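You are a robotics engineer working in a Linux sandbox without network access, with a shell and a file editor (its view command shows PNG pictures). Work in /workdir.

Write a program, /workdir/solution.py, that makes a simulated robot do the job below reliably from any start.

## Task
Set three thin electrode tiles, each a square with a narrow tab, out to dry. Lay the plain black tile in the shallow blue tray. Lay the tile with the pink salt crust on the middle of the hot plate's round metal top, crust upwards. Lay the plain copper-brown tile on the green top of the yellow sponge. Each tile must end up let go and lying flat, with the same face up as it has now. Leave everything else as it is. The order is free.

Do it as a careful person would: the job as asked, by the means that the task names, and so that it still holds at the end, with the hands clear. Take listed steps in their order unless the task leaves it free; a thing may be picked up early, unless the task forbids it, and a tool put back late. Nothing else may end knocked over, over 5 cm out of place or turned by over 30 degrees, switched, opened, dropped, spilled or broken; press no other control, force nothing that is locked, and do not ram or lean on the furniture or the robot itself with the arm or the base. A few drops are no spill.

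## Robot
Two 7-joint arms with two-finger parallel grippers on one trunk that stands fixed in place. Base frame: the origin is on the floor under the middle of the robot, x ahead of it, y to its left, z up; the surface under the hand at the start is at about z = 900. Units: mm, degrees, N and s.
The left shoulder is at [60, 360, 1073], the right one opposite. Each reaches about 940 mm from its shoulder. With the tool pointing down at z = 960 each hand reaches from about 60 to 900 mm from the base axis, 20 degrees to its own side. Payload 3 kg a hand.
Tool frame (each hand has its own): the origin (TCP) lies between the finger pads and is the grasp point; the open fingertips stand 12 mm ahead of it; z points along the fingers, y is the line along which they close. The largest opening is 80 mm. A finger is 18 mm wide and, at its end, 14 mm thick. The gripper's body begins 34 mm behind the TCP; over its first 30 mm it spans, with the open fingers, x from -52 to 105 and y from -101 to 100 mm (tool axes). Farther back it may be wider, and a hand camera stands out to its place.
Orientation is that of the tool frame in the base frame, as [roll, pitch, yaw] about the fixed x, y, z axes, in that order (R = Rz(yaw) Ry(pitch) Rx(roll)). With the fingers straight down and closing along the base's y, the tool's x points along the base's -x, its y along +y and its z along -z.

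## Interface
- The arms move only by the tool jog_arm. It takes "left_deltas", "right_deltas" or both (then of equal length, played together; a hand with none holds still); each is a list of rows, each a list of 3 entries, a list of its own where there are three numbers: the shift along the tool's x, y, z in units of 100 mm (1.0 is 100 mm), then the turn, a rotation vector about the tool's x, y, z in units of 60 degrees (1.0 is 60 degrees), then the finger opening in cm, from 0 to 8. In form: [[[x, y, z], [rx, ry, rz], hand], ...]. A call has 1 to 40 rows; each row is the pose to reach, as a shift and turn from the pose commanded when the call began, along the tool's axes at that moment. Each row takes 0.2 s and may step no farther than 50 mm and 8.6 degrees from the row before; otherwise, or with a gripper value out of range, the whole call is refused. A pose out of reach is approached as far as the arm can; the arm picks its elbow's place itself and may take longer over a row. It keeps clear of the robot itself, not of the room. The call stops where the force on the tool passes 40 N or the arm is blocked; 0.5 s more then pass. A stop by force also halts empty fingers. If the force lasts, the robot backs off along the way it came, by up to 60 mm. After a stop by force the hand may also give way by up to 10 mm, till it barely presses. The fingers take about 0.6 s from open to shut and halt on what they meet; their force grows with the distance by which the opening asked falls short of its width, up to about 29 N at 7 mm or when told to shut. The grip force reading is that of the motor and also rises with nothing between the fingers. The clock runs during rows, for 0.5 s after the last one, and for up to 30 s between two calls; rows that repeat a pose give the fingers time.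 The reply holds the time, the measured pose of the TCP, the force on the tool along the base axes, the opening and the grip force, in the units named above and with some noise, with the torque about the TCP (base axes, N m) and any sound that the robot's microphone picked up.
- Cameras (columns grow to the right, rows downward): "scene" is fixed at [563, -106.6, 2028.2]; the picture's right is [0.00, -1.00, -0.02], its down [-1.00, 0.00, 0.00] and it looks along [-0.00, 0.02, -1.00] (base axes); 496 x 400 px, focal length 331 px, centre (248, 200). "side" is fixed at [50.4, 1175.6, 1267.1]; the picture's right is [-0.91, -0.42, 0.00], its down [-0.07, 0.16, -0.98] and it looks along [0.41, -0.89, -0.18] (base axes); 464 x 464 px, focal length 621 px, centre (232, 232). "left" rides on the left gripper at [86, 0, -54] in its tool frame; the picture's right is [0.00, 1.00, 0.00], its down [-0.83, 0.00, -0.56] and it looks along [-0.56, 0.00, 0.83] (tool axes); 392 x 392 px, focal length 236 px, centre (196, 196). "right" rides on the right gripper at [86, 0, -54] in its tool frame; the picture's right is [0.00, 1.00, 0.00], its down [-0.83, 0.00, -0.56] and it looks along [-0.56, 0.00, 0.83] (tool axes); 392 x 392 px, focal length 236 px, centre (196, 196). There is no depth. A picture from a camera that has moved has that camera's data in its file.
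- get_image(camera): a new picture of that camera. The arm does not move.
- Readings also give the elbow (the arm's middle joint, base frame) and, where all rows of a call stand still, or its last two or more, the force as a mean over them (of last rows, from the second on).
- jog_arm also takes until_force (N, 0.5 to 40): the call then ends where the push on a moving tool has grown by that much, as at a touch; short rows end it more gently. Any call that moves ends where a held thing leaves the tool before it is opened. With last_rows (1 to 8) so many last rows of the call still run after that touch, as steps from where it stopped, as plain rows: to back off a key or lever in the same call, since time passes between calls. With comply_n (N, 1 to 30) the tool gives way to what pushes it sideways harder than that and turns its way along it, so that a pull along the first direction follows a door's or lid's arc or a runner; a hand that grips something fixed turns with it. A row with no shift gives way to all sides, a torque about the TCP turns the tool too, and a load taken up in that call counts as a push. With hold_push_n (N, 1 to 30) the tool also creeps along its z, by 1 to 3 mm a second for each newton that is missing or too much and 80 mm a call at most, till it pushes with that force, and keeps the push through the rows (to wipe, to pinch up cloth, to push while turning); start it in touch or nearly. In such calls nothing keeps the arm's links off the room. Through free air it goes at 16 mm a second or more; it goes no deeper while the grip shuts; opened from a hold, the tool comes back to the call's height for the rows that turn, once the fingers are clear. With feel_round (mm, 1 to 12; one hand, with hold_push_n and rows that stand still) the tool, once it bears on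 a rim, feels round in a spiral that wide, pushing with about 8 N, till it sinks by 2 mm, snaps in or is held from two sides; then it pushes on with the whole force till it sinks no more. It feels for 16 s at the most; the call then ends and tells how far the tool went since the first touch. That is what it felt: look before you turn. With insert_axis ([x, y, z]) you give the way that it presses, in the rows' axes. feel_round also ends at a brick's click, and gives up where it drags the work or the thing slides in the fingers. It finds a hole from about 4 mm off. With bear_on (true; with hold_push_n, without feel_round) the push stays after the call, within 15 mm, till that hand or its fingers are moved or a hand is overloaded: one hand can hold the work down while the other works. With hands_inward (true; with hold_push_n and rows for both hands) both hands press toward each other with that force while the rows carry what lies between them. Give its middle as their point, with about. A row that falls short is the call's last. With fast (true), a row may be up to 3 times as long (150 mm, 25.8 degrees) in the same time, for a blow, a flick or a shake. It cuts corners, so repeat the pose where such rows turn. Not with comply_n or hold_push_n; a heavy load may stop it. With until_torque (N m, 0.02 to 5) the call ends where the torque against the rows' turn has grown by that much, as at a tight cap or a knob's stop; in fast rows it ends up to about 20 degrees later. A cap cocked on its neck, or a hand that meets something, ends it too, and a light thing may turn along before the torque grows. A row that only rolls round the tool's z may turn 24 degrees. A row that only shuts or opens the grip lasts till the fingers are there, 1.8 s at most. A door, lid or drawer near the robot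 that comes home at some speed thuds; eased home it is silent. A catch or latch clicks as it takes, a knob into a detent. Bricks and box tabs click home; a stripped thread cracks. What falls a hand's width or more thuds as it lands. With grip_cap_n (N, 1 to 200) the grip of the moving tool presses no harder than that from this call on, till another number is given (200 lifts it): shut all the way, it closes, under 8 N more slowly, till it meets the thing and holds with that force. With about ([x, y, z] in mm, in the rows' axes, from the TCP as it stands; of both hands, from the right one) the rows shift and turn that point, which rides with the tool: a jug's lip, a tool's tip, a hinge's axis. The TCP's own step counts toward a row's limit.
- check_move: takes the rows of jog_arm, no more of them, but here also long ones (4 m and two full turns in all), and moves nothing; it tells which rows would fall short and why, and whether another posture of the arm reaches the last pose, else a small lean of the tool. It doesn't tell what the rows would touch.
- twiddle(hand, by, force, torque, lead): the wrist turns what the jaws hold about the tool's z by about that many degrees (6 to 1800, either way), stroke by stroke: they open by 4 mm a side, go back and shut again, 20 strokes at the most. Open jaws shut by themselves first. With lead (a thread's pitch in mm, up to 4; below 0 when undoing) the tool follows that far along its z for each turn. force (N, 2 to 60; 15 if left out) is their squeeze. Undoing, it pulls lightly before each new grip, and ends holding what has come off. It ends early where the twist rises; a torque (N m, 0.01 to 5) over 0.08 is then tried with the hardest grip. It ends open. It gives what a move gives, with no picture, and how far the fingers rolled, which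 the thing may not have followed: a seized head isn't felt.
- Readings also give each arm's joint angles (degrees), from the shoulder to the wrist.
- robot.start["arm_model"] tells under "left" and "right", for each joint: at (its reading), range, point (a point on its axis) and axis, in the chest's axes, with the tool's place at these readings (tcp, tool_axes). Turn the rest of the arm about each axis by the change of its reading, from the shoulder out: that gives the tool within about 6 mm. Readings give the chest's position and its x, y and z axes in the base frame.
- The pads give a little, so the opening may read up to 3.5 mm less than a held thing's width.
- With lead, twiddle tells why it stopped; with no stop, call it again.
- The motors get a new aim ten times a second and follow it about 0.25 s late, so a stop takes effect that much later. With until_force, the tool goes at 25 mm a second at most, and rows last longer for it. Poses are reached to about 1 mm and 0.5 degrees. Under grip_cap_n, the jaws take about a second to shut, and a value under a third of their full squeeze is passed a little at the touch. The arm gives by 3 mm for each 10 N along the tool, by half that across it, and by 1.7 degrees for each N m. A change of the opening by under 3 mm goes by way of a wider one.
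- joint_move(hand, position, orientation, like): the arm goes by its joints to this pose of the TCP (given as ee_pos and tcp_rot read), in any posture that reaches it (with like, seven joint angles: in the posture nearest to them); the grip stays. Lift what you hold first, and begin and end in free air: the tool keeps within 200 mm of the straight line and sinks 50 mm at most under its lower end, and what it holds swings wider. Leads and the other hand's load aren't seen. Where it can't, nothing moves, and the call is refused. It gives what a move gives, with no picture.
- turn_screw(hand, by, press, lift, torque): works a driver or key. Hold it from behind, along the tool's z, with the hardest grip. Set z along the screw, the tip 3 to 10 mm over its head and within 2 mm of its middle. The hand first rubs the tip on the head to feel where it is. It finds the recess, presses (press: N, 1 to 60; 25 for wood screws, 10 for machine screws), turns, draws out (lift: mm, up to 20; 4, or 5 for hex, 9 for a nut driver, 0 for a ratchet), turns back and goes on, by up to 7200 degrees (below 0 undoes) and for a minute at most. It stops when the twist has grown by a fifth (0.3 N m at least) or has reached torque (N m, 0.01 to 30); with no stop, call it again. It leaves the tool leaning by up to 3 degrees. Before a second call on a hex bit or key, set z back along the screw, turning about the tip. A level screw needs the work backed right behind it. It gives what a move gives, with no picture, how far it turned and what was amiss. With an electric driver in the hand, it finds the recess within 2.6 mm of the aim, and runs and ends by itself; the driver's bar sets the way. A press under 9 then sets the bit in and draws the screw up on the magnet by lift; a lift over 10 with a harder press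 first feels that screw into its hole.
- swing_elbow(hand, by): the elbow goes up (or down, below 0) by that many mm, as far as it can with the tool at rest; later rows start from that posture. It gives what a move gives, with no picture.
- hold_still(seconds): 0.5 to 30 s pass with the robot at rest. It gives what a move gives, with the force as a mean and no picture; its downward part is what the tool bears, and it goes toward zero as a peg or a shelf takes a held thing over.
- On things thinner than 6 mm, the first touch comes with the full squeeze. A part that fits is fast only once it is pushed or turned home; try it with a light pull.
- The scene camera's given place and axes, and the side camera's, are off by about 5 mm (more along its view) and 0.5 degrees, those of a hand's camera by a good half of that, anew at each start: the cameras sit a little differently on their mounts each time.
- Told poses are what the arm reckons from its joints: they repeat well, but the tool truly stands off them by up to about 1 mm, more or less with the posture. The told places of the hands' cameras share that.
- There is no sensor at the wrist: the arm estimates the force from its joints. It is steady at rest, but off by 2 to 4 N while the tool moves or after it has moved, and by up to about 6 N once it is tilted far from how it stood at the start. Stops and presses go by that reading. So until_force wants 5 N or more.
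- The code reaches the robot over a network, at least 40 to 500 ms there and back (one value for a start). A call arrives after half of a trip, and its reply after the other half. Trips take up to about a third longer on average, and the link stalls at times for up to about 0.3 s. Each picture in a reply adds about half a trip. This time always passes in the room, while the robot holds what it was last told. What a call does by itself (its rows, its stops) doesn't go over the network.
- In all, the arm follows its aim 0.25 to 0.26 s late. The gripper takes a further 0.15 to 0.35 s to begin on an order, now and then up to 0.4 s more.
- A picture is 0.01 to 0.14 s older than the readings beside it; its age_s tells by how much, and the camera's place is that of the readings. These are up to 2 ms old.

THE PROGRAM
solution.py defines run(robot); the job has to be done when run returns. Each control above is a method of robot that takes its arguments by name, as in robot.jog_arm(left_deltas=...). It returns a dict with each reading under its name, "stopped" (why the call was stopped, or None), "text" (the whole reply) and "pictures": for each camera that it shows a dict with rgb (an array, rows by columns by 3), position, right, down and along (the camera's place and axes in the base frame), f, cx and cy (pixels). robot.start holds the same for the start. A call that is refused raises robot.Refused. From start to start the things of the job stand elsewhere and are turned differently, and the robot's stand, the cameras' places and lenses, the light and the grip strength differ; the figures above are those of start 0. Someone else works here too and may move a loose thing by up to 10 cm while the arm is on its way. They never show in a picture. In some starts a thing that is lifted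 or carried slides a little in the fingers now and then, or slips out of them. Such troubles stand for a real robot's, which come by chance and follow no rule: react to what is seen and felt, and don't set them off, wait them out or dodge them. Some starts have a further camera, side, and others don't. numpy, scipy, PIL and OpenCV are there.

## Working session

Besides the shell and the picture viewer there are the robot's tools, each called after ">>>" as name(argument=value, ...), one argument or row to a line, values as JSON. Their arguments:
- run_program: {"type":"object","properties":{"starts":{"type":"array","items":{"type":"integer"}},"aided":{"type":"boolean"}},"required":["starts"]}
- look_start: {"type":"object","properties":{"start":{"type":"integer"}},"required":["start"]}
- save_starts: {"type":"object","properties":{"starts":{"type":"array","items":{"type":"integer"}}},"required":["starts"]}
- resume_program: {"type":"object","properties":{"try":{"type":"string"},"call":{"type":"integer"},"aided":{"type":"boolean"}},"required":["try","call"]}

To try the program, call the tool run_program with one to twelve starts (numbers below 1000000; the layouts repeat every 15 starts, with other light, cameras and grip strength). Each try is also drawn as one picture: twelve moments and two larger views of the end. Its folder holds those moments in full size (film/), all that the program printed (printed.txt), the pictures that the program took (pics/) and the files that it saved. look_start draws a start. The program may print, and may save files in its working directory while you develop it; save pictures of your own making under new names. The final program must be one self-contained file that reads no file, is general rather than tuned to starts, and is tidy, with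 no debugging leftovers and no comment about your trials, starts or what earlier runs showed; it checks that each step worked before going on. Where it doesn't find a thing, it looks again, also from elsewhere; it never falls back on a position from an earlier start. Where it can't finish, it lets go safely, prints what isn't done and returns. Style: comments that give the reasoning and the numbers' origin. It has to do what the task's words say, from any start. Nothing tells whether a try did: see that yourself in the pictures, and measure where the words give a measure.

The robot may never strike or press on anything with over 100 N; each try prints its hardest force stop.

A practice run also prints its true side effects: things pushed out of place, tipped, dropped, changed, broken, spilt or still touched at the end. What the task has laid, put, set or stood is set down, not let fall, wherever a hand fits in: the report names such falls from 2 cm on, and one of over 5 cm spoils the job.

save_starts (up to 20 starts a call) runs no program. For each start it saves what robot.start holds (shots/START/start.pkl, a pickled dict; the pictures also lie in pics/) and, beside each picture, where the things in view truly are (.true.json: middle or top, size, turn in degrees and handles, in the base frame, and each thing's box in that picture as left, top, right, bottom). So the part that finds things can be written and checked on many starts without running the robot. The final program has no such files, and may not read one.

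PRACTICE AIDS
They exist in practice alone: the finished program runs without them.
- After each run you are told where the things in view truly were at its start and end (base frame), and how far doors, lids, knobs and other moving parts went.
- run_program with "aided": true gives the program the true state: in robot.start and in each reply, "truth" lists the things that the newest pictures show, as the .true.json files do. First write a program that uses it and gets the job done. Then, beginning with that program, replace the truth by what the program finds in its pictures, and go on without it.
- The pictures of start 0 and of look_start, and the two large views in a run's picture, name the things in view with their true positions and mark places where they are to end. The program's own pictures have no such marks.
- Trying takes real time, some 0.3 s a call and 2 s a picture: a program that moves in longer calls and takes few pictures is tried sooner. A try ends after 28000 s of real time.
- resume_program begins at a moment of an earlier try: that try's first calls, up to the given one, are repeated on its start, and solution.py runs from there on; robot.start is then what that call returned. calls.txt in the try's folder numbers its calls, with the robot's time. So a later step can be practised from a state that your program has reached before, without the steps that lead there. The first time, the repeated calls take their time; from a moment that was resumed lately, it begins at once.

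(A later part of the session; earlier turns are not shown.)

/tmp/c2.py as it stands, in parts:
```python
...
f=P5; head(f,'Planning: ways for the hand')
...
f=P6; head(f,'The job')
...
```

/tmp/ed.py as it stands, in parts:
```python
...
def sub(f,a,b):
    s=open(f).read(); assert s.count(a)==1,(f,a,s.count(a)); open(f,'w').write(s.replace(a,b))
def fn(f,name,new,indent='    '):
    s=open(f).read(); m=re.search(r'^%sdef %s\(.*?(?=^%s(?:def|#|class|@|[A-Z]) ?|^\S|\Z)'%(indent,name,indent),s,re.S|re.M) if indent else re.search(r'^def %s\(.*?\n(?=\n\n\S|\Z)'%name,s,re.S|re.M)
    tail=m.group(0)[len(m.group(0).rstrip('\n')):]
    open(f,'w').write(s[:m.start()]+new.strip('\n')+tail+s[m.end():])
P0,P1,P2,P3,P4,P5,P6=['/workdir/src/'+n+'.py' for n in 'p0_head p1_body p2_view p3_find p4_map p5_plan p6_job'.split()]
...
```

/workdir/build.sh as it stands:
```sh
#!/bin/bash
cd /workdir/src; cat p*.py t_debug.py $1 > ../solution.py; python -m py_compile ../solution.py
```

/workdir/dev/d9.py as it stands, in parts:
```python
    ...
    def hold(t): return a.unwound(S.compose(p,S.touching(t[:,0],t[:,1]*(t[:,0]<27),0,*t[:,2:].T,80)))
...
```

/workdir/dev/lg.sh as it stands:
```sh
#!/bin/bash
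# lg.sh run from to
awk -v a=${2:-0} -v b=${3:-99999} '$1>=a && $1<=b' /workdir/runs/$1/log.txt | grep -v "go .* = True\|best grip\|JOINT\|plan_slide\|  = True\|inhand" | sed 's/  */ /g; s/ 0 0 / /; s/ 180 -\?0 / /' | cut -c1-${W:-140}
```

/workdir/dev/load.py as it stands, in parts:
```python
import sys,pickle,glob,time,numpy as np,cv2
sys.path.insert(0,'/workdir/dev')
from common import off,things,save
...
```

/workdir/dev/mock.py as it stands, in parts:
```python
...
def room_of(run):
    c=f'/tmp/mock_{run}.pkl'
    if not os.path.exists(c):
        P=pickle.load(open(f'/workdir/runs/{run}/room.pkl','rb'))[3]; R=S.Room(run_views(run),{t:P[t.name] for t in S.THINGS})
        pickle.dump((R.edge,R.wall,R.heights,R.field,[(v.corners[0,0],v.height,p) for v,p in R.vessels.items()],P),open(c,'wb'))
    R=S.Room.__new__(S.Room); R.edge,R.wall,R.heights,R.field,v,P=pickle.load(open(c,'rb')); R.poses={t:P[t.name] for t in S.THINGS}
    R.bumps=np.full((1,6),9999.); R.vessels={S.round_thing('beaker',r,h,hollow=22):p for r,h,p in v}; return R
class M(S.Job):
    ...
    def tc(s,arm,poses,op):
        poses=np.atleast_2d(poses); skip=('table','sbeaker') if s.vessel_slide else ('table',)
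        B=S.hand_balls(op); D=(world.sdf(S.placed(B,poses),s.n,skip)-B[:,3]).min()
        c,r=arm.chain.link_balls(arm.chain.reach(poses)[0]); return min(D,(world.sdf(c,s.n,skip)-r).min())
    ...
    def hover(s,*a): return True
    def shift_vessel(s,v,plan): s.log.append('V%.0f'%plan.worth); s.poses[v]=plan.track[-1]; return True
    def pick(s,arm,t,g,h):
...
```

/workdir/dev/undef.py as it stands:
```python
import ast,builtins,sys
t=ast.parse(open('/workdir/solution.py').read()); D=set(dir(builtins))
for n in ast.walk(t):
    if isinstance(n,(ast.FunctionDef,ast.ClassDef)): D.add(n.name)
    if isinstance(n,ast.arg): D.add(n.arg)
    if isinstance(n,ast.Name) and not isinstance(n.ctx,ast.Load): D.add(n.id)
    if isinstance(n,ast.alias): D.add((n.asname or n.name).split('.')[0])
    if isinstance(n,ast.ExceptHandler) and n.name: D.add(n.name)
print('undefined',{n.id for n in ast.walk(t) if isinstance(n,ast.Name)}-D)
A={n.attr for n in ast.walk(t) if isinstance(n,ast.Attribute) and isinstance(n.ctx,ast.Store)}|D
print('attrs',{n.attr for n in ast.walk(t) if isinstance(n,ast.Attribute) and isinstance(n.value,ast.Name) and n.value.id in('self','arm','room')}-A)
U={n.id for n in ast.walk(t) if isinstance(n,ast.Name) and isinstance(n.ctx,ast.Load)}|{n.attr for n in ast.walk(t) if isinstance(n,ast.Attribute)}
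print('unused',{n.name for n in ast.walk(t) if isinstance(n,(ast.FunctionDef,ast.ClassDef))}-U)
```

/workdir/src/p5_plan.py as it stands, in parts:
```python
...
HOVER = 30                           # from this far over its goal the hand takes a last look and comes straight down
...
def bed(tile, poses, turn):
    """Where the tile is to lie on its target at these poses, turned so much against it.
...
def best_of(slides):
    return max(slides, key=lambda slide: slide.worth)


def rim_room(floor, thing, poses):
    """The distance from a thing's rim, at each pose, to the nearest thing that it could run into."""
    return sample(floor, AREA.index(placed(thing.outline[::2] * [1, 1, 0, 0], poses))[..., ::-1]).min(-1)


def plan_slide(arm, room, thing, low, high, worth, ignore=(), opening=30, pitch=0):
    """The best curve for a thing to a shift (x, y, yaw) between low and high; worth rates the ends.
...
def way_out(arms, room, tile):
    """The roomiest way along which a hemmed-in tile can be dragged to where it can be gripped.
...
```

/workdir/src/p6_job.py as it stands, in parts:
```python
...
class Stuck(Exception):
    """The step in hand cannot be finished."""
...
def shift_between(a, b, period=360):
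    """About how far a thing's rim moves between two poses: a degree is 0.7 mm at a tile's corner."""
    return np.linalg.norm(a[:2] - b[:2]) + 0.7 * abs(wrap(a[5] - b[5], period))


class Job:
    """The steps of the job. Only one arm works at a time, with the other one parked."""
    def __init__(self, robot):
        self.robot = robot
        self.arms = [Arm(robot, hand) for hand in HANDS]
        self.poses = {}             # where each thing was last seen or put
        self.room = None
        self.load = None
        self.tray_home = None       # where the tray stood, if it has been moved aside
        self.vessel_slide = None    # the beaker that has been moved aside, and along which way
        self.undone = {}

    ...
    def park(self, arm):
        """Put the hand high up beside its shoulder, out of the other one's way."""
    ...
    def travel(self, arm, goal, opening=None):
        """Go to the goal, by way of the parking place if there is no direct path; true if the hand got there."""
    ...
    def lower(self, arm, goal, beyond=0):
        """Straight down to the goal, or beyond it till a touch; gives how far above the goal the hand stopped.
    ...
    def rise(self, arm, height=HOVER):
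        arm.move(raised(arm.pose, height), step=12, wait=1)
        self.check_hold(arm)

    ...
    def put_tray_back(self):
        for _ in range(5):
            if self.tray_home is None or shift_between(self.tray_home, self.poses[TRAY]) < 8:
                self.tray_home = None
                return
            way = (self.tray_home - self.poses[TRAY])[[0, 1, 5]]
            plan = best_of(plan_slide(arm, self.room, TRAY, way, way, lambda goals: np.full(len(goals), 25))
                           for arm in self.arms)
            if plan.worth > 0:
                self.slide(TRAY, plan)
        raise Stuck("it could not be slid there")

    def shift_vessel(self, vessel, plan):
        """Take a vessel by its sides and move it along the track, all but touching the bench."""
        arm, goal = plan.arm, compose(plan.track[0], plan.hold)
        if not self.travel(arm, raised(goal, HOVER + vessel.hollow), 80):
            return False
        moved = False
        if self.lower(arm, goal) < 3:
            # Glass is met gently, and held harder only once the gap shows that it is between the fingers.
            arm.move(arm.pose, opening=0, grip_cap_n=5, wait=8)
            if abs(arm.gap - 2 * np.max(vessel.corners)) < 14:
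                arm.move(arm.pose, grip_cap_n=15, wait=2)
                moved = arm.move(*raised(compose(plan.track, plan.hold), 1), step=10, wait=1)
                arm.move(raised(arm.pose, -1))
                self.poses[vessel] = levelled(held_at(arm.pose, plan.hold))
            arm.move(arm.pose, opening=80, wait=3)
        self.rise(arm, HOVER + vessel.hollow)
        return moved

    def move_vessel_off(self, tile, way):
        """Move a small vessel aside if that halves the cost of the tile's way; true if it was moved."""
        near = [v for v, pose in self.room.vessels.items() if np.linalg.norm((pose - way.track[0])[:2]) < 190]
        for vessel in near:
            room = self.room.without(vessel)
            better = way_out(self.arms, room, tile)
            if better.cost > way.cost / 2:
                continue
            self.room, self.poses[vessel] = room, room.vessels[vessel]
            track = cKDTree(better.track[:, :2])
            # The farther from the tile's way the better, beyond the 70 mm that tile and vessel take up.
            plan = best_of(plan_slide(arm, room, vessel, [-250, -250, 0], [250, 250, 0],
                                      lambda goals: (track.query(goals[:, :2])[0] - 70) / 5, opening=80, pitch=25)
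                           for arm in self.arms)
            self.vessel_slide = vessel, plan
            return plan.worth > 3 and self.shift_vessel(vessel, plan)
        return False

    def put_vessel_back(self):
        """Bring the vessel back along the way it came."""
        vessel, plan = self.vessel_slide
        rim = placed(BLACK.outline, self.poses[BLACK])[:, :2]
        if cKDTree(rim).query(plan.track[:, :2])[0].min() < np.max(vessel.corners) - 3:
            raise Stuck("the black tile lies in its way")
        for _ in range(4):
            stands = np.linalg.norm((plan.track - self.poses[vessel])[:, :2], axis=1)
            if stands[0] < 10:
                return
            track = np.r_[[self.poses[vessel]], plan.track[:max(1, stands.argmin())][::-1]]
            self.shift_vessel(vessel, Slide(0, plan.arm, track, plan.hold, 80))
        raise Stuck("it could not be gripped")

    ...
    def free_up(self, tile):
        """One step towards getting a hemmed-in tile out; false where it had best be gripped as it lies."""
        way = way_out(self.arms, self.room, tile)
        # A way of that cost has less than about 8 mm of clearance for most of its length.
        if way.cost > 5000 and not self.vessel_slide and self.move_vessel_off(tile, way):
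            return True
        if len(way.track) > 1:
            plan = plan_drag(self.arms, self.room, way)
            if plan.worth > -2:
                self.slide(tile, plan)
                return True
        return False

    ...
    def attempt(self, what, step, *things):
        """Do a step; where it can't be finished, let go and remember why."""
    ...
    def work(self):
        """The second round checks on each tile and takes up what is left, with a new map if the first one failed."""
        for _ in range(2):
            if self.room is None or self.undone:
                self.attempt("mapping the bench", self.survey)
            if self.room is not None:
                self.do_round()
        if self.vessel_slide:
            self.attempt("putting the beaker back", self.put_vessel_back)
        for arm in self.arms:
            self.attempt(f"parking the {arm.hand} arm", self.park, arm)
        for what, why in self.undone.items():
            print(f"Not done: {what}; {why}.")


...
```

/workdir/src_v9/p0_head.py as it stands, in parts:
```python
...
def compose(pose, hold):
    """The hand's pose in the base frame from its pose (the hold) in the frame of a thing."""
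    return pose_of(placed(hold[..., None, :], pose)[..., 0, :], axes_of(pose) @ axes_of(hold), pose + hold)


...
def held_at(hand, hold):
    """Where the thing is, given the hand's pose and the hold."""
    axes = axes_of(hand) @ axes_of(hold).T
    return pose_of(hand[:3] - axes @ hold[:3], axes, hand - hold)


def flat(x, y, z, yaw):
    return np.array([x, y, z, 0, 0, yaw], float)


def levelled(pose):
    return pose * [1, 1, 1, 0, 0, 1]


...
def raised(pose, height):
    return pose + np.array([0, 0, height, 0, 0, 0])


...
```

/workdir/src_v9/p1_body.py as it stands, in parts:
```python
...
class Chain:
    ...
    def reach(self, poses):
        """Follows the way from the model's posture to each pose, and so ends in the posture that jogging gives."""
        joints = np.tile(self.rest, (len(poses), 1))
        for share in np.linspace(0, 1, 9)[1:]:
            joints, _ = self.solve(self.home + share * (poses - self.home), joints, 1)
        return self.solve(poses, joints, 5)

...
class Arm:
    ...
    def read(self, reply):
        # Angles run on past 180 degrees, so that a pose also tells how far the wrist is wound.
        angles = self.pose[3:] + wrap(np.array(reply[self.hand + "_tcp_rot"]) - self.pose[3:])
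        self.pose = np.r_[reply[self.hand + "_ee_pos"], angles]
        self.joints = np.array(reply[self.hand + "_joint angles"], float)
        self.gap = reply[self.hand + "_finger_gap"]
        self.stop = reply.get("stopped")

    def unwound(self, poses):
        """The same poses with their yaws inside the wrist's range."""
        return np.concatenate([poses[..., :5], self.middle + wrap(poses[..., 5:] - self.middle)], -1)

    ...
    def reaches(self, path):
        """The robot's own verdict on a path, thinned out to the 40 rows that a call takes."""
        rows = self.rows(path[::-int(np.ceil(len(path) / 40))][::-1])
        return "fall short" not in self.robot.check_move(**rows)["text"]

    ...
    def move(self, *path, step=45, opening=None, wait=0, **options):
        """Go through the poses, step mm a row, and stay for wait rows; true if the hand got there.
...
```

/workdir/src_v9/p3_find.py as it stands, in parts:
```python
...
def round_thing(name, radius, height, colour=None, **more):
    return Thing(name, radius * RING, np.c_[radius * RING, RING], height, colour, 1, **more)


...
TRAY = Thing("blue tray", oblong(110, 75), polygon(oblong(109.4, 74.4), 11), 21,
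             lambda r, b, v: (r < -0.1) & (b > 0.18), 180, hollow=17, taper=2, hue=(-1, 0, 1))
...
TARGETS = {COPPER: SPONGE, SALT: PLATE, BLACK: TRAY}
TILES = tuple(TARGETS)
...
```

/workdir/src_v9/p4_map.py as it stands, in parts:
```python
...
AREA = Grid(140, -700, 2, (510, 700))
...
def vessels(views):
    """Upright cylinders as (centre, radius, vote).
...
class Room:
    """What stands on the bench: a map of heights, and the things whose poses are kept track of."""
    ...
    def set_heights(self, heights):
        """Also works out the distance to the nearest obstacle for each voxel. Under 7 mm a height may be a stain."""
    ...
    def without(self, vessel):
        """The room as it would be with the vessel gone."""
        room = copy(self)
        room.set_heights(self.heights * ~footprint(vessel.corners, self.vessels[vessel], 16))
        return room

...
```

```bash
cd /workdir; grep inhand runs/036_start79/log.txt | cut -c1-110; echo; W=170 dev/lg.sh 036_start104 470 2000 | grep -v "find black\|  = None"; echo; grep -B6 -A4 "STOP" runs/036_start121/log.txt | cut -c1-520
```

```text
 259    inhand err -1.2 1.4 -0.0 z976.0 exp z978.9 tilt 6 gap 8.8
 399    inhand err 0.8 -0.4 -0.0 z1024.0 exp z1027.1 tilt 5 gap 8.8
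 649    inhand err -0.3 -1.4 0.1 z949.0 exp z951.9 tilt 6 gap 8.8

 474 lower l [359 121 913 188] 5 = 0.30 touch
 477 find salt 1 #74 0.21 0.83 [300 82 901 176] err 0.7 -0.2 0.3 z900.0
 480 find salt 1 #75 0.11 0.96 [248 50 901 176] err 0.5 -0.3 0.6 z900.0
 482 find salt 1 #76 0.36 0.65 [248 49 901 175] err 1.0 -1.5 -0.3 z900.0
 482 slide salt slide(l 28 to [230 40 901 178] hold [0 -0 12 20])
 492 find salt 1 #77 0.74 0.74 [248 49 901 175] err 0.9 -1.5 -0.2 z900.0
 495 lower l [248 49 913 195] 5 = 0.30 touch
 497 find salt 1 #78 0.28 0.84 [241 45 901 176] err 0.8 -0.8 0.4 z900.0
 500 find salt 1 #79 0.23 0.70 [229 41 901 179] err 0.8 -0.7 0.7 z900.0
 502 find salt 1 #80 0.71 0.77 [229 41 901 179] err 1.7 0.1 1.3 z900.0
 502 pick l salt grip10/6 [56 -0 5 0]
 507 find salt 1 #81 0.74 0.84 [228 40 901 178] err 0.3 -1.3 -0.2 z900.0
 513 lower l [172 42 906 178] 0 = -0.30 None
 520 lay l
 530 find hot 1 #82 0.71 0.84 [580 499 980 0] 
 536 lower l [534 499 993 180] = -0.02 None
 536 release l
 539 locate salt
 560 find salt 3 #85 0.69 0.86 [591 497 981 180] err 1.1 -1.1 0.2 z980.0
 560 find_askew salt [509 419] [669 579] [591 497 981 180] = (1.232772,[591 497 981 0 0 180]) err 1.1 -1.1 0.2 z980.0 tilt 0
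 560 fetch black
 560 free_up black
 560 way_out black = way(48114 to [866 206 903 212] [1 1 2]) 
 560 move_vessel_off black way(48114 to [866 206 903 212] [1 1 2])
 560 way_out black = way(792 to [731 71 903 212] [6 12 15 23 25 25 25 25 25 25 25 25]) 
 560 shift_vessel beaker slide(l 23 to [636 -84 982 0] hold [-0 0 -8 180 -13 -47])
 602 lower l [809 70 974 180 -13 -47] = -1.01 None
 621 fetch black
 621 free_up black
 621 way_out black = way(1035 to [731 71 903 212] [4 9 18 19 25 25 25 25 25 25 25 25 25]) 
 621 plan_drag way(1035 to [731 71 903 212] [4 9 18 19 25 25 25 25 25 25 25 25 25]) = slide(l 5 to [821 116 903 0 0 212] hold [71 23 20 172 -9 -248]) 
 621 slide black slide(l 5 to [821 116 903 212] hold [71 23 20 172 -9 -248])
 661 lower l [849 134 923 172 -9 -36] 5 = -1.30 None
 667 fetch black
 667 free_up black
 667 way_out black = way(371 to [729 71 903 213] [23 25 25 25 25 25 25]) 
 667 plan_drag way(371 to [729 71 903 213] [23 25 25 25 25 25 25]) = slide(l 21 to [774 86 903 0 0 213] hold [-47 2 33 204 1 -263]) 
 667 slide black slide(l 21 to [774 86 903 213] hold [-47 2 33 204 1 -263])
 707 lower l [861 141 936 204 1 -50] 5 = -0.27 touch
 712 fetch black
 712 free_up black
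 712 way_out black = way(277 to [742 70 903 213] [25 25 25]) 
 712 plan_drag way(277 to [742 70 903 213] [25 25 25]) = slide(l 25 to [742 70 903 0 0 213] hold [41 -51 20 173 11 41]) 
 712 slide black slide(l 25 to [742 70 903 213] hold [41 -51 20 173 11 41])
 761 lower l [710 105 923 173 11 254] 5 = -0.55 touch
 765 fetch black
 765 pick l black grip62/0 [-0 -19 11 180 -15 270]
 782 lower l [732 88 914 180 -15 484] 4 = 0.29 touch
 790 set_aside l
 804 lower l [398 152 915 180 -15 47] = -0.22 None
 804 release l
 807 locate black
 827 find_askew black [305 59] [465 219] [387 139 903 137] = (1.3589407,[387 139 903 0 0 137]) err 0.8 -0.7 -0.3 z901.0 tilt 0
 827 fetch black
 827 pick r black grip10/0 [52 -0 9 0]
 853 lower r [347 175 912 137] 4 = 0.20 touch
 860 lay r
 864 find blue 1 #97 0.90 1.00 [353 302 921 60] err -0.2 -1.6 -0.4 z911.0
 870 lower r [336 274 917 240] = -0.53 None
 870 release r
 873 locate black
 903 find_askew black [283 239] [443 399] [364 319 907 240] = (0.8036306,[364 319 907 0 0 240]) err 1.1 -1.5 -0.4 z905.0 tilt 0
 940 find_askew black [213 169] [513 469] [364 320 907 240] = (0.94942427,[364 320 907 0 0 240]) err 0.6 -1.1 0.2 z905.0 tilt 0
 940 look_again copper
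 940 locate copper
 977 find copper 3 #109 0.78 0.95 [321 -323 933 125] err -0.2 -0.5 0.6 z933.0
 977 find_askew copper [241 -403] [401 -243] [321 -323 933 125] = (1.3339868,[321 -323 933 0 0 125]) err -0.2 -0.5 0.6 z933.0 tilt 0
 977 look_again salt
 977 locate salt
1006 find salt 3 #112 0.69 0.85 [590 497 981 180] err 0.9 -1.0 0.2 z980.0
1006 find_askew salt [511 417] [671 577] [590 497 981 180] = (1.1973876,[590 497 981 0 0 180]) err 0.9 -1.0 0.2 z980.0 tilt 0
1006 look_again black
1006 locate black
1028 find_askew black [284 240] [444 400] [364 320 907 240] = (0.9323758,[364 320 907 0 0 240]) err 0.6 -1.1 0.0 z905.0 tilt 0
1028 shift_vessel beaker slide(l 0 to [809 70 982 0] hold [-0 0 -8 180 -13 -47])
1051 lower l [636 -83 973 180 -13 -47] = 0.00 None
1068 = False 
1068 shift_vessel beaker slide(l 0 to [809 70 982 0] hold [-0 0 -8 180 -13 -47])
1076 lower l [715 27 975 180 -13 -46] = 0.40 None
1089 = False 
1089 shift_vessel beaker slide(l 0 to [809 70 982 0] hold [-0 0 -8 180 -13 -47])
1094 lower l [716 27 975 180 -13 -45] = 0.20 None
1107 = False 
1107 shift_vessel beaker slide(l 0 to [809 70 982 0] hold [-0 0 -8 180 -13 -47])
1114 lower l [722 28 975 180 -13 -45] = 0.40 None
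1127 = False 
1127 let_go 
1149 END

 804   best grip62/0 r black = (25.00,[16 0 9 180 0 180]) 
 804   best grip10/0 r black = (23.51,[52 0 11 180 18 180]) 
 804   pick l black grip62/0 [16 0 9 180 0 180]
 810    go l [710 -24 942 180 0 254] = True q4 68
 810    find black 1 #93 1.21 1.00 [707 -40 903 0 0 73] err -0.2 0.5 -0.5 z901.0
 816    lower l [711 -25 912 180 0 253] 4 = -0.10 None
 819    STOP stopped in row 1 (left hand): the force on the tool passed its limit at 40 N (the readings jog_arm ('l', [712.0, -24.8, 911.9], [179.9, -0.1, -106.7], [-0.8, 0.2, 0.2], [-0.04, -0.14, 0.15]) ['grip_cap_n'] time_s: 818.9
left_ee_pos: [712.0, -24.8, 911.9]
left_tcp_rot: [179.9, -0.1, -106.7]
left_ft_force: [-0.8, 0.2, 0.2]
left_mean force: [-0.74, -0.82, 5.32]
```

```bash
cd /workdir; python - <<'E'
exec(open('/tmp/ed.py').read())
fn(P6,'shift_vessel','''
    def shift_vessel(self, vessel, plan):
        """Take a vessel by its sides and move it along the track, all but touching the bench; true if it got there."""
        arm, hands = plan.arm, compose(plan.track, plan.hold)
        if not (self.travel(arm, raised(hands[0], HOVER + vessel.hollow), 80) and arm.reaches(hands)):
            return False
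        moved = False
        if self.lower(arm, hands[0]) < 3:
            # Glass is met gently, and held harder only once the gap shows that it is between the fingers.
            arm.move(arm.pose, opening=0, grip_cap_n=5, wait=8)
            if abs(arm.gap - 2 * np.max(vessel.corners)) < 14:
                arm.move(arm.pose, grip_cap_n=15, wait=2)
                moved = arm.move(*raised(hands, 1), step=10, wait=1)
                arm.move(raised(arm.pose, -1))
                self.poses[vessel] = levelled(held_at(arm.pose, plan.hold))
            arm.move(arm.pose, opening=80, wait=3)
        self.rise(arm, HOVER + vessel.hollow)
        return moved

    def move_vessel(self, vessel, place, reach, worth):
        """Bring a vessel, unturned, to where worth rates it best within this reach of a place; true if it got there."""
        for _ in range(5):
            way, limits = (place - self.poses[vessel])[[0, 1, 5]], [reach, reach, 0]
            plan = best_of(plan_slide(arm, self.room, vessel, way - limits, way + limits, worth, opening=80, pitch=25)
                           for arm in self.arms)
            if plan.worth > 2:
                if self.shift_vessel(vessel, plan):
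                    return True
                # A hold that has failed is barred, so that the next plan turns the hand another way.
                self.room.bumps = np.r_[self.room.bumps, compose(plan.track[[0, -1]], plan.hold)]
        return False
''')
fn(P6,'move_vessel_off','''
    def move_vessel_off(self, tile, way):
        """Move a small vessel aside if that halves the cost of the tile's way; true if one was chosen for that."""
        near = [v for v, pose in self.room.vessels.items() if np.linalg.norm((pose - way.track[0])[:2]) < 190]
        for vessel in near:
            room = self.room.without(vessel)
            better = way_out(self.arms, room, tile)
            if better.cost < way.cost / 2:
                home, track = room.vessels[vessel], cKDTree(better.track[:, :2])
                self.room, self.poses[vessel], self.vessel_home = room, home, (vessel, home)
                # The farther from the tile's way the better, beyond the 70 mm that tile and vessel take up.
                self.move_vessel(vessel, home, 250, lambda goals: (track.query(goals[:, :2])[0] - 70) / 5)
                return True
        return False
''')
fn(P6,'put_vessel_back','''
    def put_vessel_back(self, vessel, home):
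        if shift_between(home, self.poses[vessel]) > 8 and not self.move_vessel(vessel, home, 0, anywhere):
            raise Stuck("it could not be moved there")
''')
sub(P6,'''            plan = best_of(plan_slide(arm, self.room, TRAY, way, way, lambda goals: np.full(len(goals), 25))
                           for arm in self.arms)
''','''            plan = best_of(plan_slide(arm, self.room, TRAY, way, way, anywhere) for arm in self.arms)
''')
sub(P5,'''def rim_room(floor''','''def anywhere(goals):
    """Full worth for each end of a slide, for when that end is given."""
    return np.full(len(goals), 25)


def rim_room(floor''')
sub(P6,"self.vessel_slide = None    # the beaker that has been moved aside, and along which way","self.vessel_home = None     # the beaker that has been moved aside, and where it stood")
sub(P6,"not self.vessel_slide and","not self.vessel_home and")
sub(P6,'''        if self.vessel_slide:
            self.attempt("putting the beaker back", self.put_vessel_back)''','''        if self.vessel_home:
            self.attempt("putting the beaker back", self.put_vessel_back, *self.vessel_home)''')
E
sed -i 's/s.vessel_slide/s.vessel_home/' dev/mock.py; grep -n vessel_slide src/*.py; awk 'length>120' src/p*.py
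python - <<'E'
s=open('/workdir/dev/mock.py').read()
s=s.replace("s.log.append('V%.0f'%plan.worth);","s.log.append('V%s%.0f/%.0f(%.0f,%.0f)'%(plan.arm.hand[0],plan.worth,s.tc(plan.arm,S.compose(plan.track,plan.hold),80),*plan.hold[4:]));")
open('/workdir/dev/mock.py','w').write(s)
E
cat > /tmp/t_v.py <<'E'
import sys; sys.path.insert(0,'/workdir/dev')
from mock import *
for run in sys.argv[1:]:
    n=int(run.split('start')[1]); R=room_of(run); j=M(R,n); t0=time.time()
    for t in (S.COPPER,S.SALT): R.poses[t]=S.bed(t,R.poses[S.TARGETS[t]],0)
    w=S.way_out(j.arms,R,S.BLACK); j.move_vessel_off(S.BLACK,w); j.poses[S.BLACK]=S.bed(S.BLACK,j.poses[S.TRAY],0)
    v,h=j.vessel_home; away=j.poses[v].copy()
    for i in range(4):
        j.poses[v]=away.copy(); j.put_vessel_back(v,h)
        pl=j.poses[v]
    print(run,away,h,pl,*j.log,'%.0fs'%(time.time()-t0),flush=True)
E
export OMP_NUM_THREADS=1 OPENBLAS_NUM_THREADS=1; (timeout 500 python /tmp/t_v.py 027_start66 032_start76 > /tmp/o2.txt 2>&1 &) ; timeout 500 python /tmp/t_v.py 036_start104 033_start91; sleep 10; cat /tmp/o2.txt
```

```text
036_start104 [620. -59. 982.   0.   0.   0.] [809.  70. 982.   0.   0.   0.] [809.  70. 982.   0.   0.   0.] Vl21/20(-12,-44) Vl23/22(-15,-45) Vl23/22(-15,-45) Vl23/22(-15,-44) Vl23/22(-16,-44) 53s
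033_start91 [ 628. -174.  982.    0.    0.    0.] [807. -32. 982.   0.   0.   0.] [807. -32. 982.   0.   0.   0.] Vl18/29(-20,-50) Vl20/21(-16,-43) Vl20/21(-16,-43) Vl20/21(-16,-43) Vl20/21(-16,-43) 58s
027_start66 [ 649. -214.  982.    0.    0.    0.] [ 810. -131.  982.    0.    0.    0.] [ 810. -131.  982.    0.    0.    0.] Vr26/29(-8,305) Vr26/29(-13,286) Vr26/33(-14,299) Vr26/35(-10,297) Vr26/30(-8,304) 61s
032_start76 [ 637. -186.  978.    0.    0.    0.] [808. -33. 978.   0.   0.   0.] [808. -33. 978.   0.   0.   0.] Vl19/20(-20,-47) Vl20/22(-17,-48) Vl20/23(-17,-48) Vl20/22(-17,-48) Vl20/22(-17,-49) 59s
```

```bash
cd /workdir; cat src/t_beaker.py src/t_x.py; awk '$2>1020 && $2<1070' runs/036_start104/calls.txt | tr '\n' ';'; awk '$1>=1028 && $1<=1070' runs/036_start104/log.txt | cut -c1-200;  awk '$1>=560 && $1<=621' runs/036_start104/log.txt | grep "go \|JOINT" | cut -c1-200
cat > /tmp/t_j.py <<'E'
import sys; sys.path.insert(0,'/workdir/dev')
from mock import *
R=room_of('036_start104'); j=M(R,104); a=j.arms[0]
P=np.linspace([636,-83,974,180,-13,-47],[809,70,974,180,-13,-47],7); q,m=a.chain.reach(P); print(q,m); print(a.chain.limits.T)
E
python /tmp/t_j.py
```

```text
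def _run(robot):
    arm = Arm(robot, 'right')
    P = lambda x, y, z, yaw=90: np.array([x, y, z, 180, -5 * 0, yaw], float)
    arm.move(P(600, -250, 1150, 180), P(790, -130, 1080, 270), wait=1, opening=80)
    print(arm.pose, arm.joints)
    arm.move(P(808, -130, 1000, 270), wait=1); print(arm.pose, arm.joints, arm.stop)
    robot.get_image(camera='right')
    arm.move(P(808, -130, 962, 270), step=8, until_force=6); print(arm.pose, arm.stop)
    arm.move(arm.pose, opening=30, grip_cap_n=5, wait=8); print(arm.gap, arm.pose)
    robot.get_image(camera='right')
    if arm.gap > 40:
        arm.move(arm.pose + [-15, 0, 1, 0, 0, 0], step=3, until_force=6); print(arm.pose, arm.stop, arm.gap)
    arm.move(arm.pose, opening=80, wait=3)
    arm.move(raised(arm.pose, 60), wait=1)
    robot.get_image(camera='right')
def run(robot):
    print({k:v for k,v in robot.start.items() if k.startswith('right') and ('pos' in k or 'rot' in k or 'joint' in k or 'elbow' in k)})
    arm=Arm(robot,'right'); arm.pose=arm.unwound(arm.pose); print(arm.pose, arm.chain.reach(arm.pose[None]))
    goal=np.array([433,-360,1065,169,25,358.])
    for p in in_steps([arm.pose,goal],45,8):
        r=robot.jog_arm(**arm.rows(p[None])); arm.pose=p.copy(); arm.read(r); print(p, arm.pose, arm.joints, r['time_s'], (arm.stop or '')[:50])
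413 1023.2 s jog_arm;414 1028.5 s jog_arm;415 1028.8 s get_image;416 1032.7 s check_move;417 1040.2 s jog_arm;418 1047.5 s jog_arm;419 1051.3 s jog_arm;420 1056.6 s jog_arm;421 1057.9 s jog_arm;422 1063.3 s jog_arm;423 1064.2 s jog_arm;424 1066.2 s jog_arm;425 1068.2 s jog_arm;426 1068.4 s check_move;1028    go l [347 261 1006 157 22 207] = True q4 161
1028    find black 3 #115 0.54 0.93 [364 320 907 0 0 240] err 0.6 -1.1 0.0 z905.0
1028    find_askew black [284 240] [444 400] [364 320 907 0 0 240] = (0.9323758,[364 320 907 0 0 240]) err 0.6 -1.1 0.0 z905.0 tilt 0
1028  shift_vessel beaker slide(l 0 to [809 70 982 0 0 0] hold [-0 0 -8 180 -13 -47])
1048   go l [636 -83 1025 180 -13 -47] = True q4 90
1051   lower l [636 -83 973 180 -13 -47] = 0.00 None
1068  = False 
1068  shift_vessel beaker slide(l 0 to [809 70 982 0 0 0] hold [-0 0 -8 180 -13 -47])
1070   go l [715 27 1027 180 -13 -46] = True q4 88
 560      go l [621 481 1081 190 20 3] = True q4 94
 596      go l [809 70 1026 180 -13 -47] = True q4 60
[[  21.   32.   19.   94.  -11.   44. -184.]
 [  19.   33.   19.   91.  -10.   45. -187.]
 [  16.   35.   19.   88.  -10.   46. -191.]
 [  14.   38.   18.   84.   -9.   48. -194.]
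 [  12.   41.   18.   79.   -9.   50. -197.]
 [  10.   44.   19.   73.   -9.   53. -200.]
 [   8.   49.   19.   65.  -10.   57. -203.]] [0. 0. 0. 0. 0. 0. 0.]
[[-161.  -65. -161.   34. -161.  -30. -206.]
 [ 161.   96.  161.  171.  161.  176.  116.]]
```

```bash
cd /workdir; python - <<'E'
import pickle,zlib,base64,numpy as np
e,w,H,F,V,P=pickle.load(open('/tmp/mock_036_start104.pkl','rb'))
blob=base64.b64encode(zlib.compress(pickle.dumps((float(e),float(w),H.astype('f2').tobytes(),[(float(r),float(h),p.tolist()) for r,h,p in V],{k:v.tolist() for k,v in P.items()})))).decode()
open('/workdir/src/t_back.py','w').write('''

def _run(robot):
    import zlib, base64
    e, w, H, V, P = _pk.loads(zlib.decompress(base64.b64decode(%r)))
    job = Job(robot); R = Room.__new__(Room); R.edge, R.wall = e, w
    for arm in job.arms: arm.pose = arm.unwound(arm.pose); arm.opening = 80.0
    R.poses = job.poses; R.bumps = np.full((1, 6), 9999.); R.set_heights(np.frombuffer(H, 'f2').reshape(AREA.shape).astype(float))
    for t in (*TILES, *TARGETS.values()): job.poses[t] = np.array(P[t.name])
    job.poses[TRAY] = flat(353, 302, 921, 60)
    for t in TILES: job.poses[t] = bed(t, job.poses[TARGETS[t]], 0)
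    r, h, p = min(V, key=lambda v: np.hypot(v[2][0] - 809, v[2][1] - 70)); v = round_thing('beaker', r, h, hollow=22); R.vessels = {v: np.array(p)}
    job.room = R.without(v); job.poses[v] = flat(636, -84, 982, 0)
    job.attempt('back', job.put_vessel_back, v, np.array(p))
    print(job.undone, job.poses[v])
    for arm in job.arms: job.park(arm)
'''%blob)
E
./build.sh t_back.py
```

```text
(no output)
```

>>> resume_program(
  try="036_start104",
  call=414,
  aided=true,
)

```text
start 104: the program ran to its end; ended at 1095 s after 16 calls; force stops 0; side effects: none; picture: runs/037_start104/film.png
truly, at the start (base frame, mm): graphite electrode middle [880.0, 182.0, 901.0], turned -58.0 degrees; parts tray middle [393.0, 215.0, 911.0], turned -127.0 degrees; salt-crusted titanium electrode middle [527.0, 188.0, 900.0], turned -98.0 degrees; hot plate top [580.0, 500.0, 980.0], turned -90.0 degrees; copper electrode middle [388.0, -47.0, 900.0], turned 82.0 degrees; sponge middle [315.0, -313.0, 916.0]; dial middle [700.0, -145.0, 948.0], turned to 0.0 degrees (shut 0.0, open 355.0); yellow screw cap middle [505.0, -75.0, 971.0], turned -90.0 degrees; meter probe middle [585.0, -224.0, 985.0], turned -90.0 degrees; large beaker middle [770.0, -40.0, 947.0], turned -90.0 degrees; thumb nut middle [575.0, 20.0, 933.0], turned -90.0 degrees; kitchen timer middle [700.0, -145.0, 917.0], turned -90.0 degrees; red screw cap middle [500.0, -150.0, 971.0], turned -90.0 degrees; yellow buffer jar middle [505.0, -75.0, 937.0], turned -90.0 degrees; heat knob middle [476.0, 460.0, 932.0], turned to 0.0 degrees (shut 0.0, open 270.0); hot plate middle [573.0, 500.0, 940.0], turned -90.0 degrees
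truly, at the end (base frame, mm): graphite electrode middle [354.0, 305.0, 905.0], turned -30.0 degrees; parts tray middle [353.0, 304.0, 911.0], turned -120.0 degrees; salt-crusted titanium electrode middle [571.0, 498.0, 980.0], turned -90.0 degrees; hot plate top [580.0, 500.0, 980.0], turned -90.0 degrees; copper electrode middle [311.0, -307.0, 933.0], turned -146.0 degrees; sponge middle [315.0, -313.0, 916.0]; green test lead middle [436.0, -667.0, 1095.0]; pump direction switch middle [313.0, -795.0, 1039.0], turned to 0.0 degrees (shut -25.0, open 25.0); flow cell middle [301.0, -897.0, 1143.0], turned -90.0 degrees; tube clamp lever middle [274.0, -785.0, 1010.0], turned to -0.0 degrees (shut 0.0, open 70.0); pump speed knob middle [338.0, -866.0, 1041.0], turned to 135.0 degrees (shut 0.0, open 270.0); yellow test lead middle [490.0, -827.0, 1087.0]; peristaltic pump middle [364.0, -820.0, 982.0], turned -73.0 degrees; green banana plug middle [527.0, -502.0, 1025.0], turned -90.0 degrees; yellow banana plug middle [545.0, -540.0, 1025.0], turned -90.0 degrees; counter zero key middle [500.0, -542.0, 983.0], slid to -0.0 (shut 0.0, open 2.0)
truly, parts that move: dial turns from 0 (shut) to 355 (open) degrees: 0 at the start, 0 to 0 on the way, 0 at the end; heat knob turns from 0 (shut) to 270 (open) degrees: 0 at the start, 0 to 0 on the way, 0 at the end; bench scale tare button slides from 0 (shut) to 2 (open) mm: -0 at the start, -0 to -0 on the way, -0 at the end; bath time knob turns from 0 (shut) to 270 (open) degrees: 0 at the start, 0 to 0 on the way, 0 at the end; calibration key slides from 0 (shut) to 2 (open) mm: -0 at the start, -0 to -0 on the way, -0 at the end; pump direction switch turns from -25 (shut) to 25 (open) degrees: 0 at the start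, 0 to 0 on the way, 0 at the end; tube clamp lever turns from 0 (shut) to 70 (open) degrees: -0 at the start, -0 to -0 on the way, -0 at the end; pump speed knob turns from 0 (shut) to 270 (open) degrees: 135 at the start, 135 to 135 on the way, 135 at the end
{} [808.4  70.1 982.    0.    0.    0.2]
```

```bash
cd /workdir; cut -c1-260 runs/037_start104/log.txt; grep -c . runs/037_start104/calls.txt; tail -17 runs/037_start104/calls.txt | tr '\n' ';'; for r in runs/0[23]*/log.txt; do grep -H "CHECK" $r; done | wc -l; grep -h "CHECK" runs/0[23]*/log.txt | cut -c6-200 | sed 's/^ *//' | sed 's/[0-9]\+/N/g' | cut -c1-150 | sort | uniq -c | sort -rn | head
```

```text
   0  plan_slide l beaker [173 154 0] [173 154 0] = slide(l 25 to [809 70 982 0 0 0] hold [-0 0 -8 180 -16 -46]) 
   0  plan_slide r beaker [173 154 0] [173 154 0] = slide(r 8 to [809 70 982 0 0 0] hold [-1 -0 -7 180 -25 384]) 
   0  shift_vessel beaker slide(l 25 to [809 70 982 0 0 0] hold [-0 0 -8 180 -16 -46])
1053   go l [636 -84 1026 180 -16 -46] = True q4 91
1058   lower l [636 -84 974 180 -16 -46] = 0.09 None
1078  = True 
1089  go l [260 640 1280 180 0 180] = True q4 117
1095  JOINT left [-15. -42. -25. 121. -16.  97. -36.] [-15.7, -41.3, -24.2, 121.3, -15.7, 97.5, -36.4]
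1095  END
430
414 1028.5 s jog_arm;415 1038.5 s check_move;416 1046.1 s jog_arm;417 1053.4 s jog_arm;418 1053.6 s check_move;419 1054.8 s jog_arm;420 1058.5 s jog_arm;421 1063.9 s jog_arm;422 1065.2 s jog_arm;423 1072.6 s jog_arm;424 1073.5 s jog_arm;425 1075.5 s jog_arm;426 1077.5 s jog_arm;427 1078.2 s check_move;428 1083.6 s jog_arm;429 1088.7 s jog_arm;430 1095.2 s joint_move;203
    145 CHECK left hand would fall short: row N (row N: the arm would meet the other arm; short by N.N mm and N.N degrees; no clear posture reaches the last p
     21 CHECK left hand would fall short: row N, N (row N: the arm would meet the other arm; short by N.N mm and N.N degrees; no clear posture reaches the las
      8 CHECK left hand would fall short: row N, N, N (row N: the arm would meet the other arm; short by N.N mm and N.N degrees; no clear posture reaches the 
      6 CHECK left hand would fall short: row N, N, N, N (row N: the arm would meet the other arm; short by N.N mm and N.N degrees; no clear posture reaches t
      5 CHECK left hand would fall short: row N, N, N, N, N, N, N, N, N, N, N (row N: the arm would meet the other arm; short by N.N mm and N.N degrees; no cl
      5 CHECK left hand would fall short: row N, N, N, N, N, N, N, N, N (row N: the arm would meet the other arm; short by N.N mm and N.N degrees; no clear po
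      2 CHECK left hand would fall short: row N, N, N, N, N, N, N, N, N, N, N, N, N, N, N, N, N, N, N, N, N, N, N, N, N (row N: the arm would meet the other
      2 CHECK left hand would fall short: row N, N, N, N, N, N, N, N, N, N, N, N (row N: the arm would meet the other arm; short by N.N mm and N.N degrees; no
      2 CHECK left hand would fall short: row N, N, N, N, N (row N: the arm would meet the other arm; short by N.N mm and N.N degrees; no clear posture reache
      2 CHECK left hand would fall short: row N (row N: the arm would meet the other arm; short by N.N mm and N.N degrees; another posture of the arm reaches 
```

```bash
cd /workdir; ./build.sh; python dev/undef.py; cat src/p*.py > solution.py; python -m py_compile solution.py; awk 'length>120' solution.py | wc -l; md5sum solution.py; rm -rf src_v10; cp -r src src_v10
```

```text
undefined set()
attrs set()
unused {'__getattr__'}
0
034921d4976f59e1bfed78ea11ac18a1  solution.py
```

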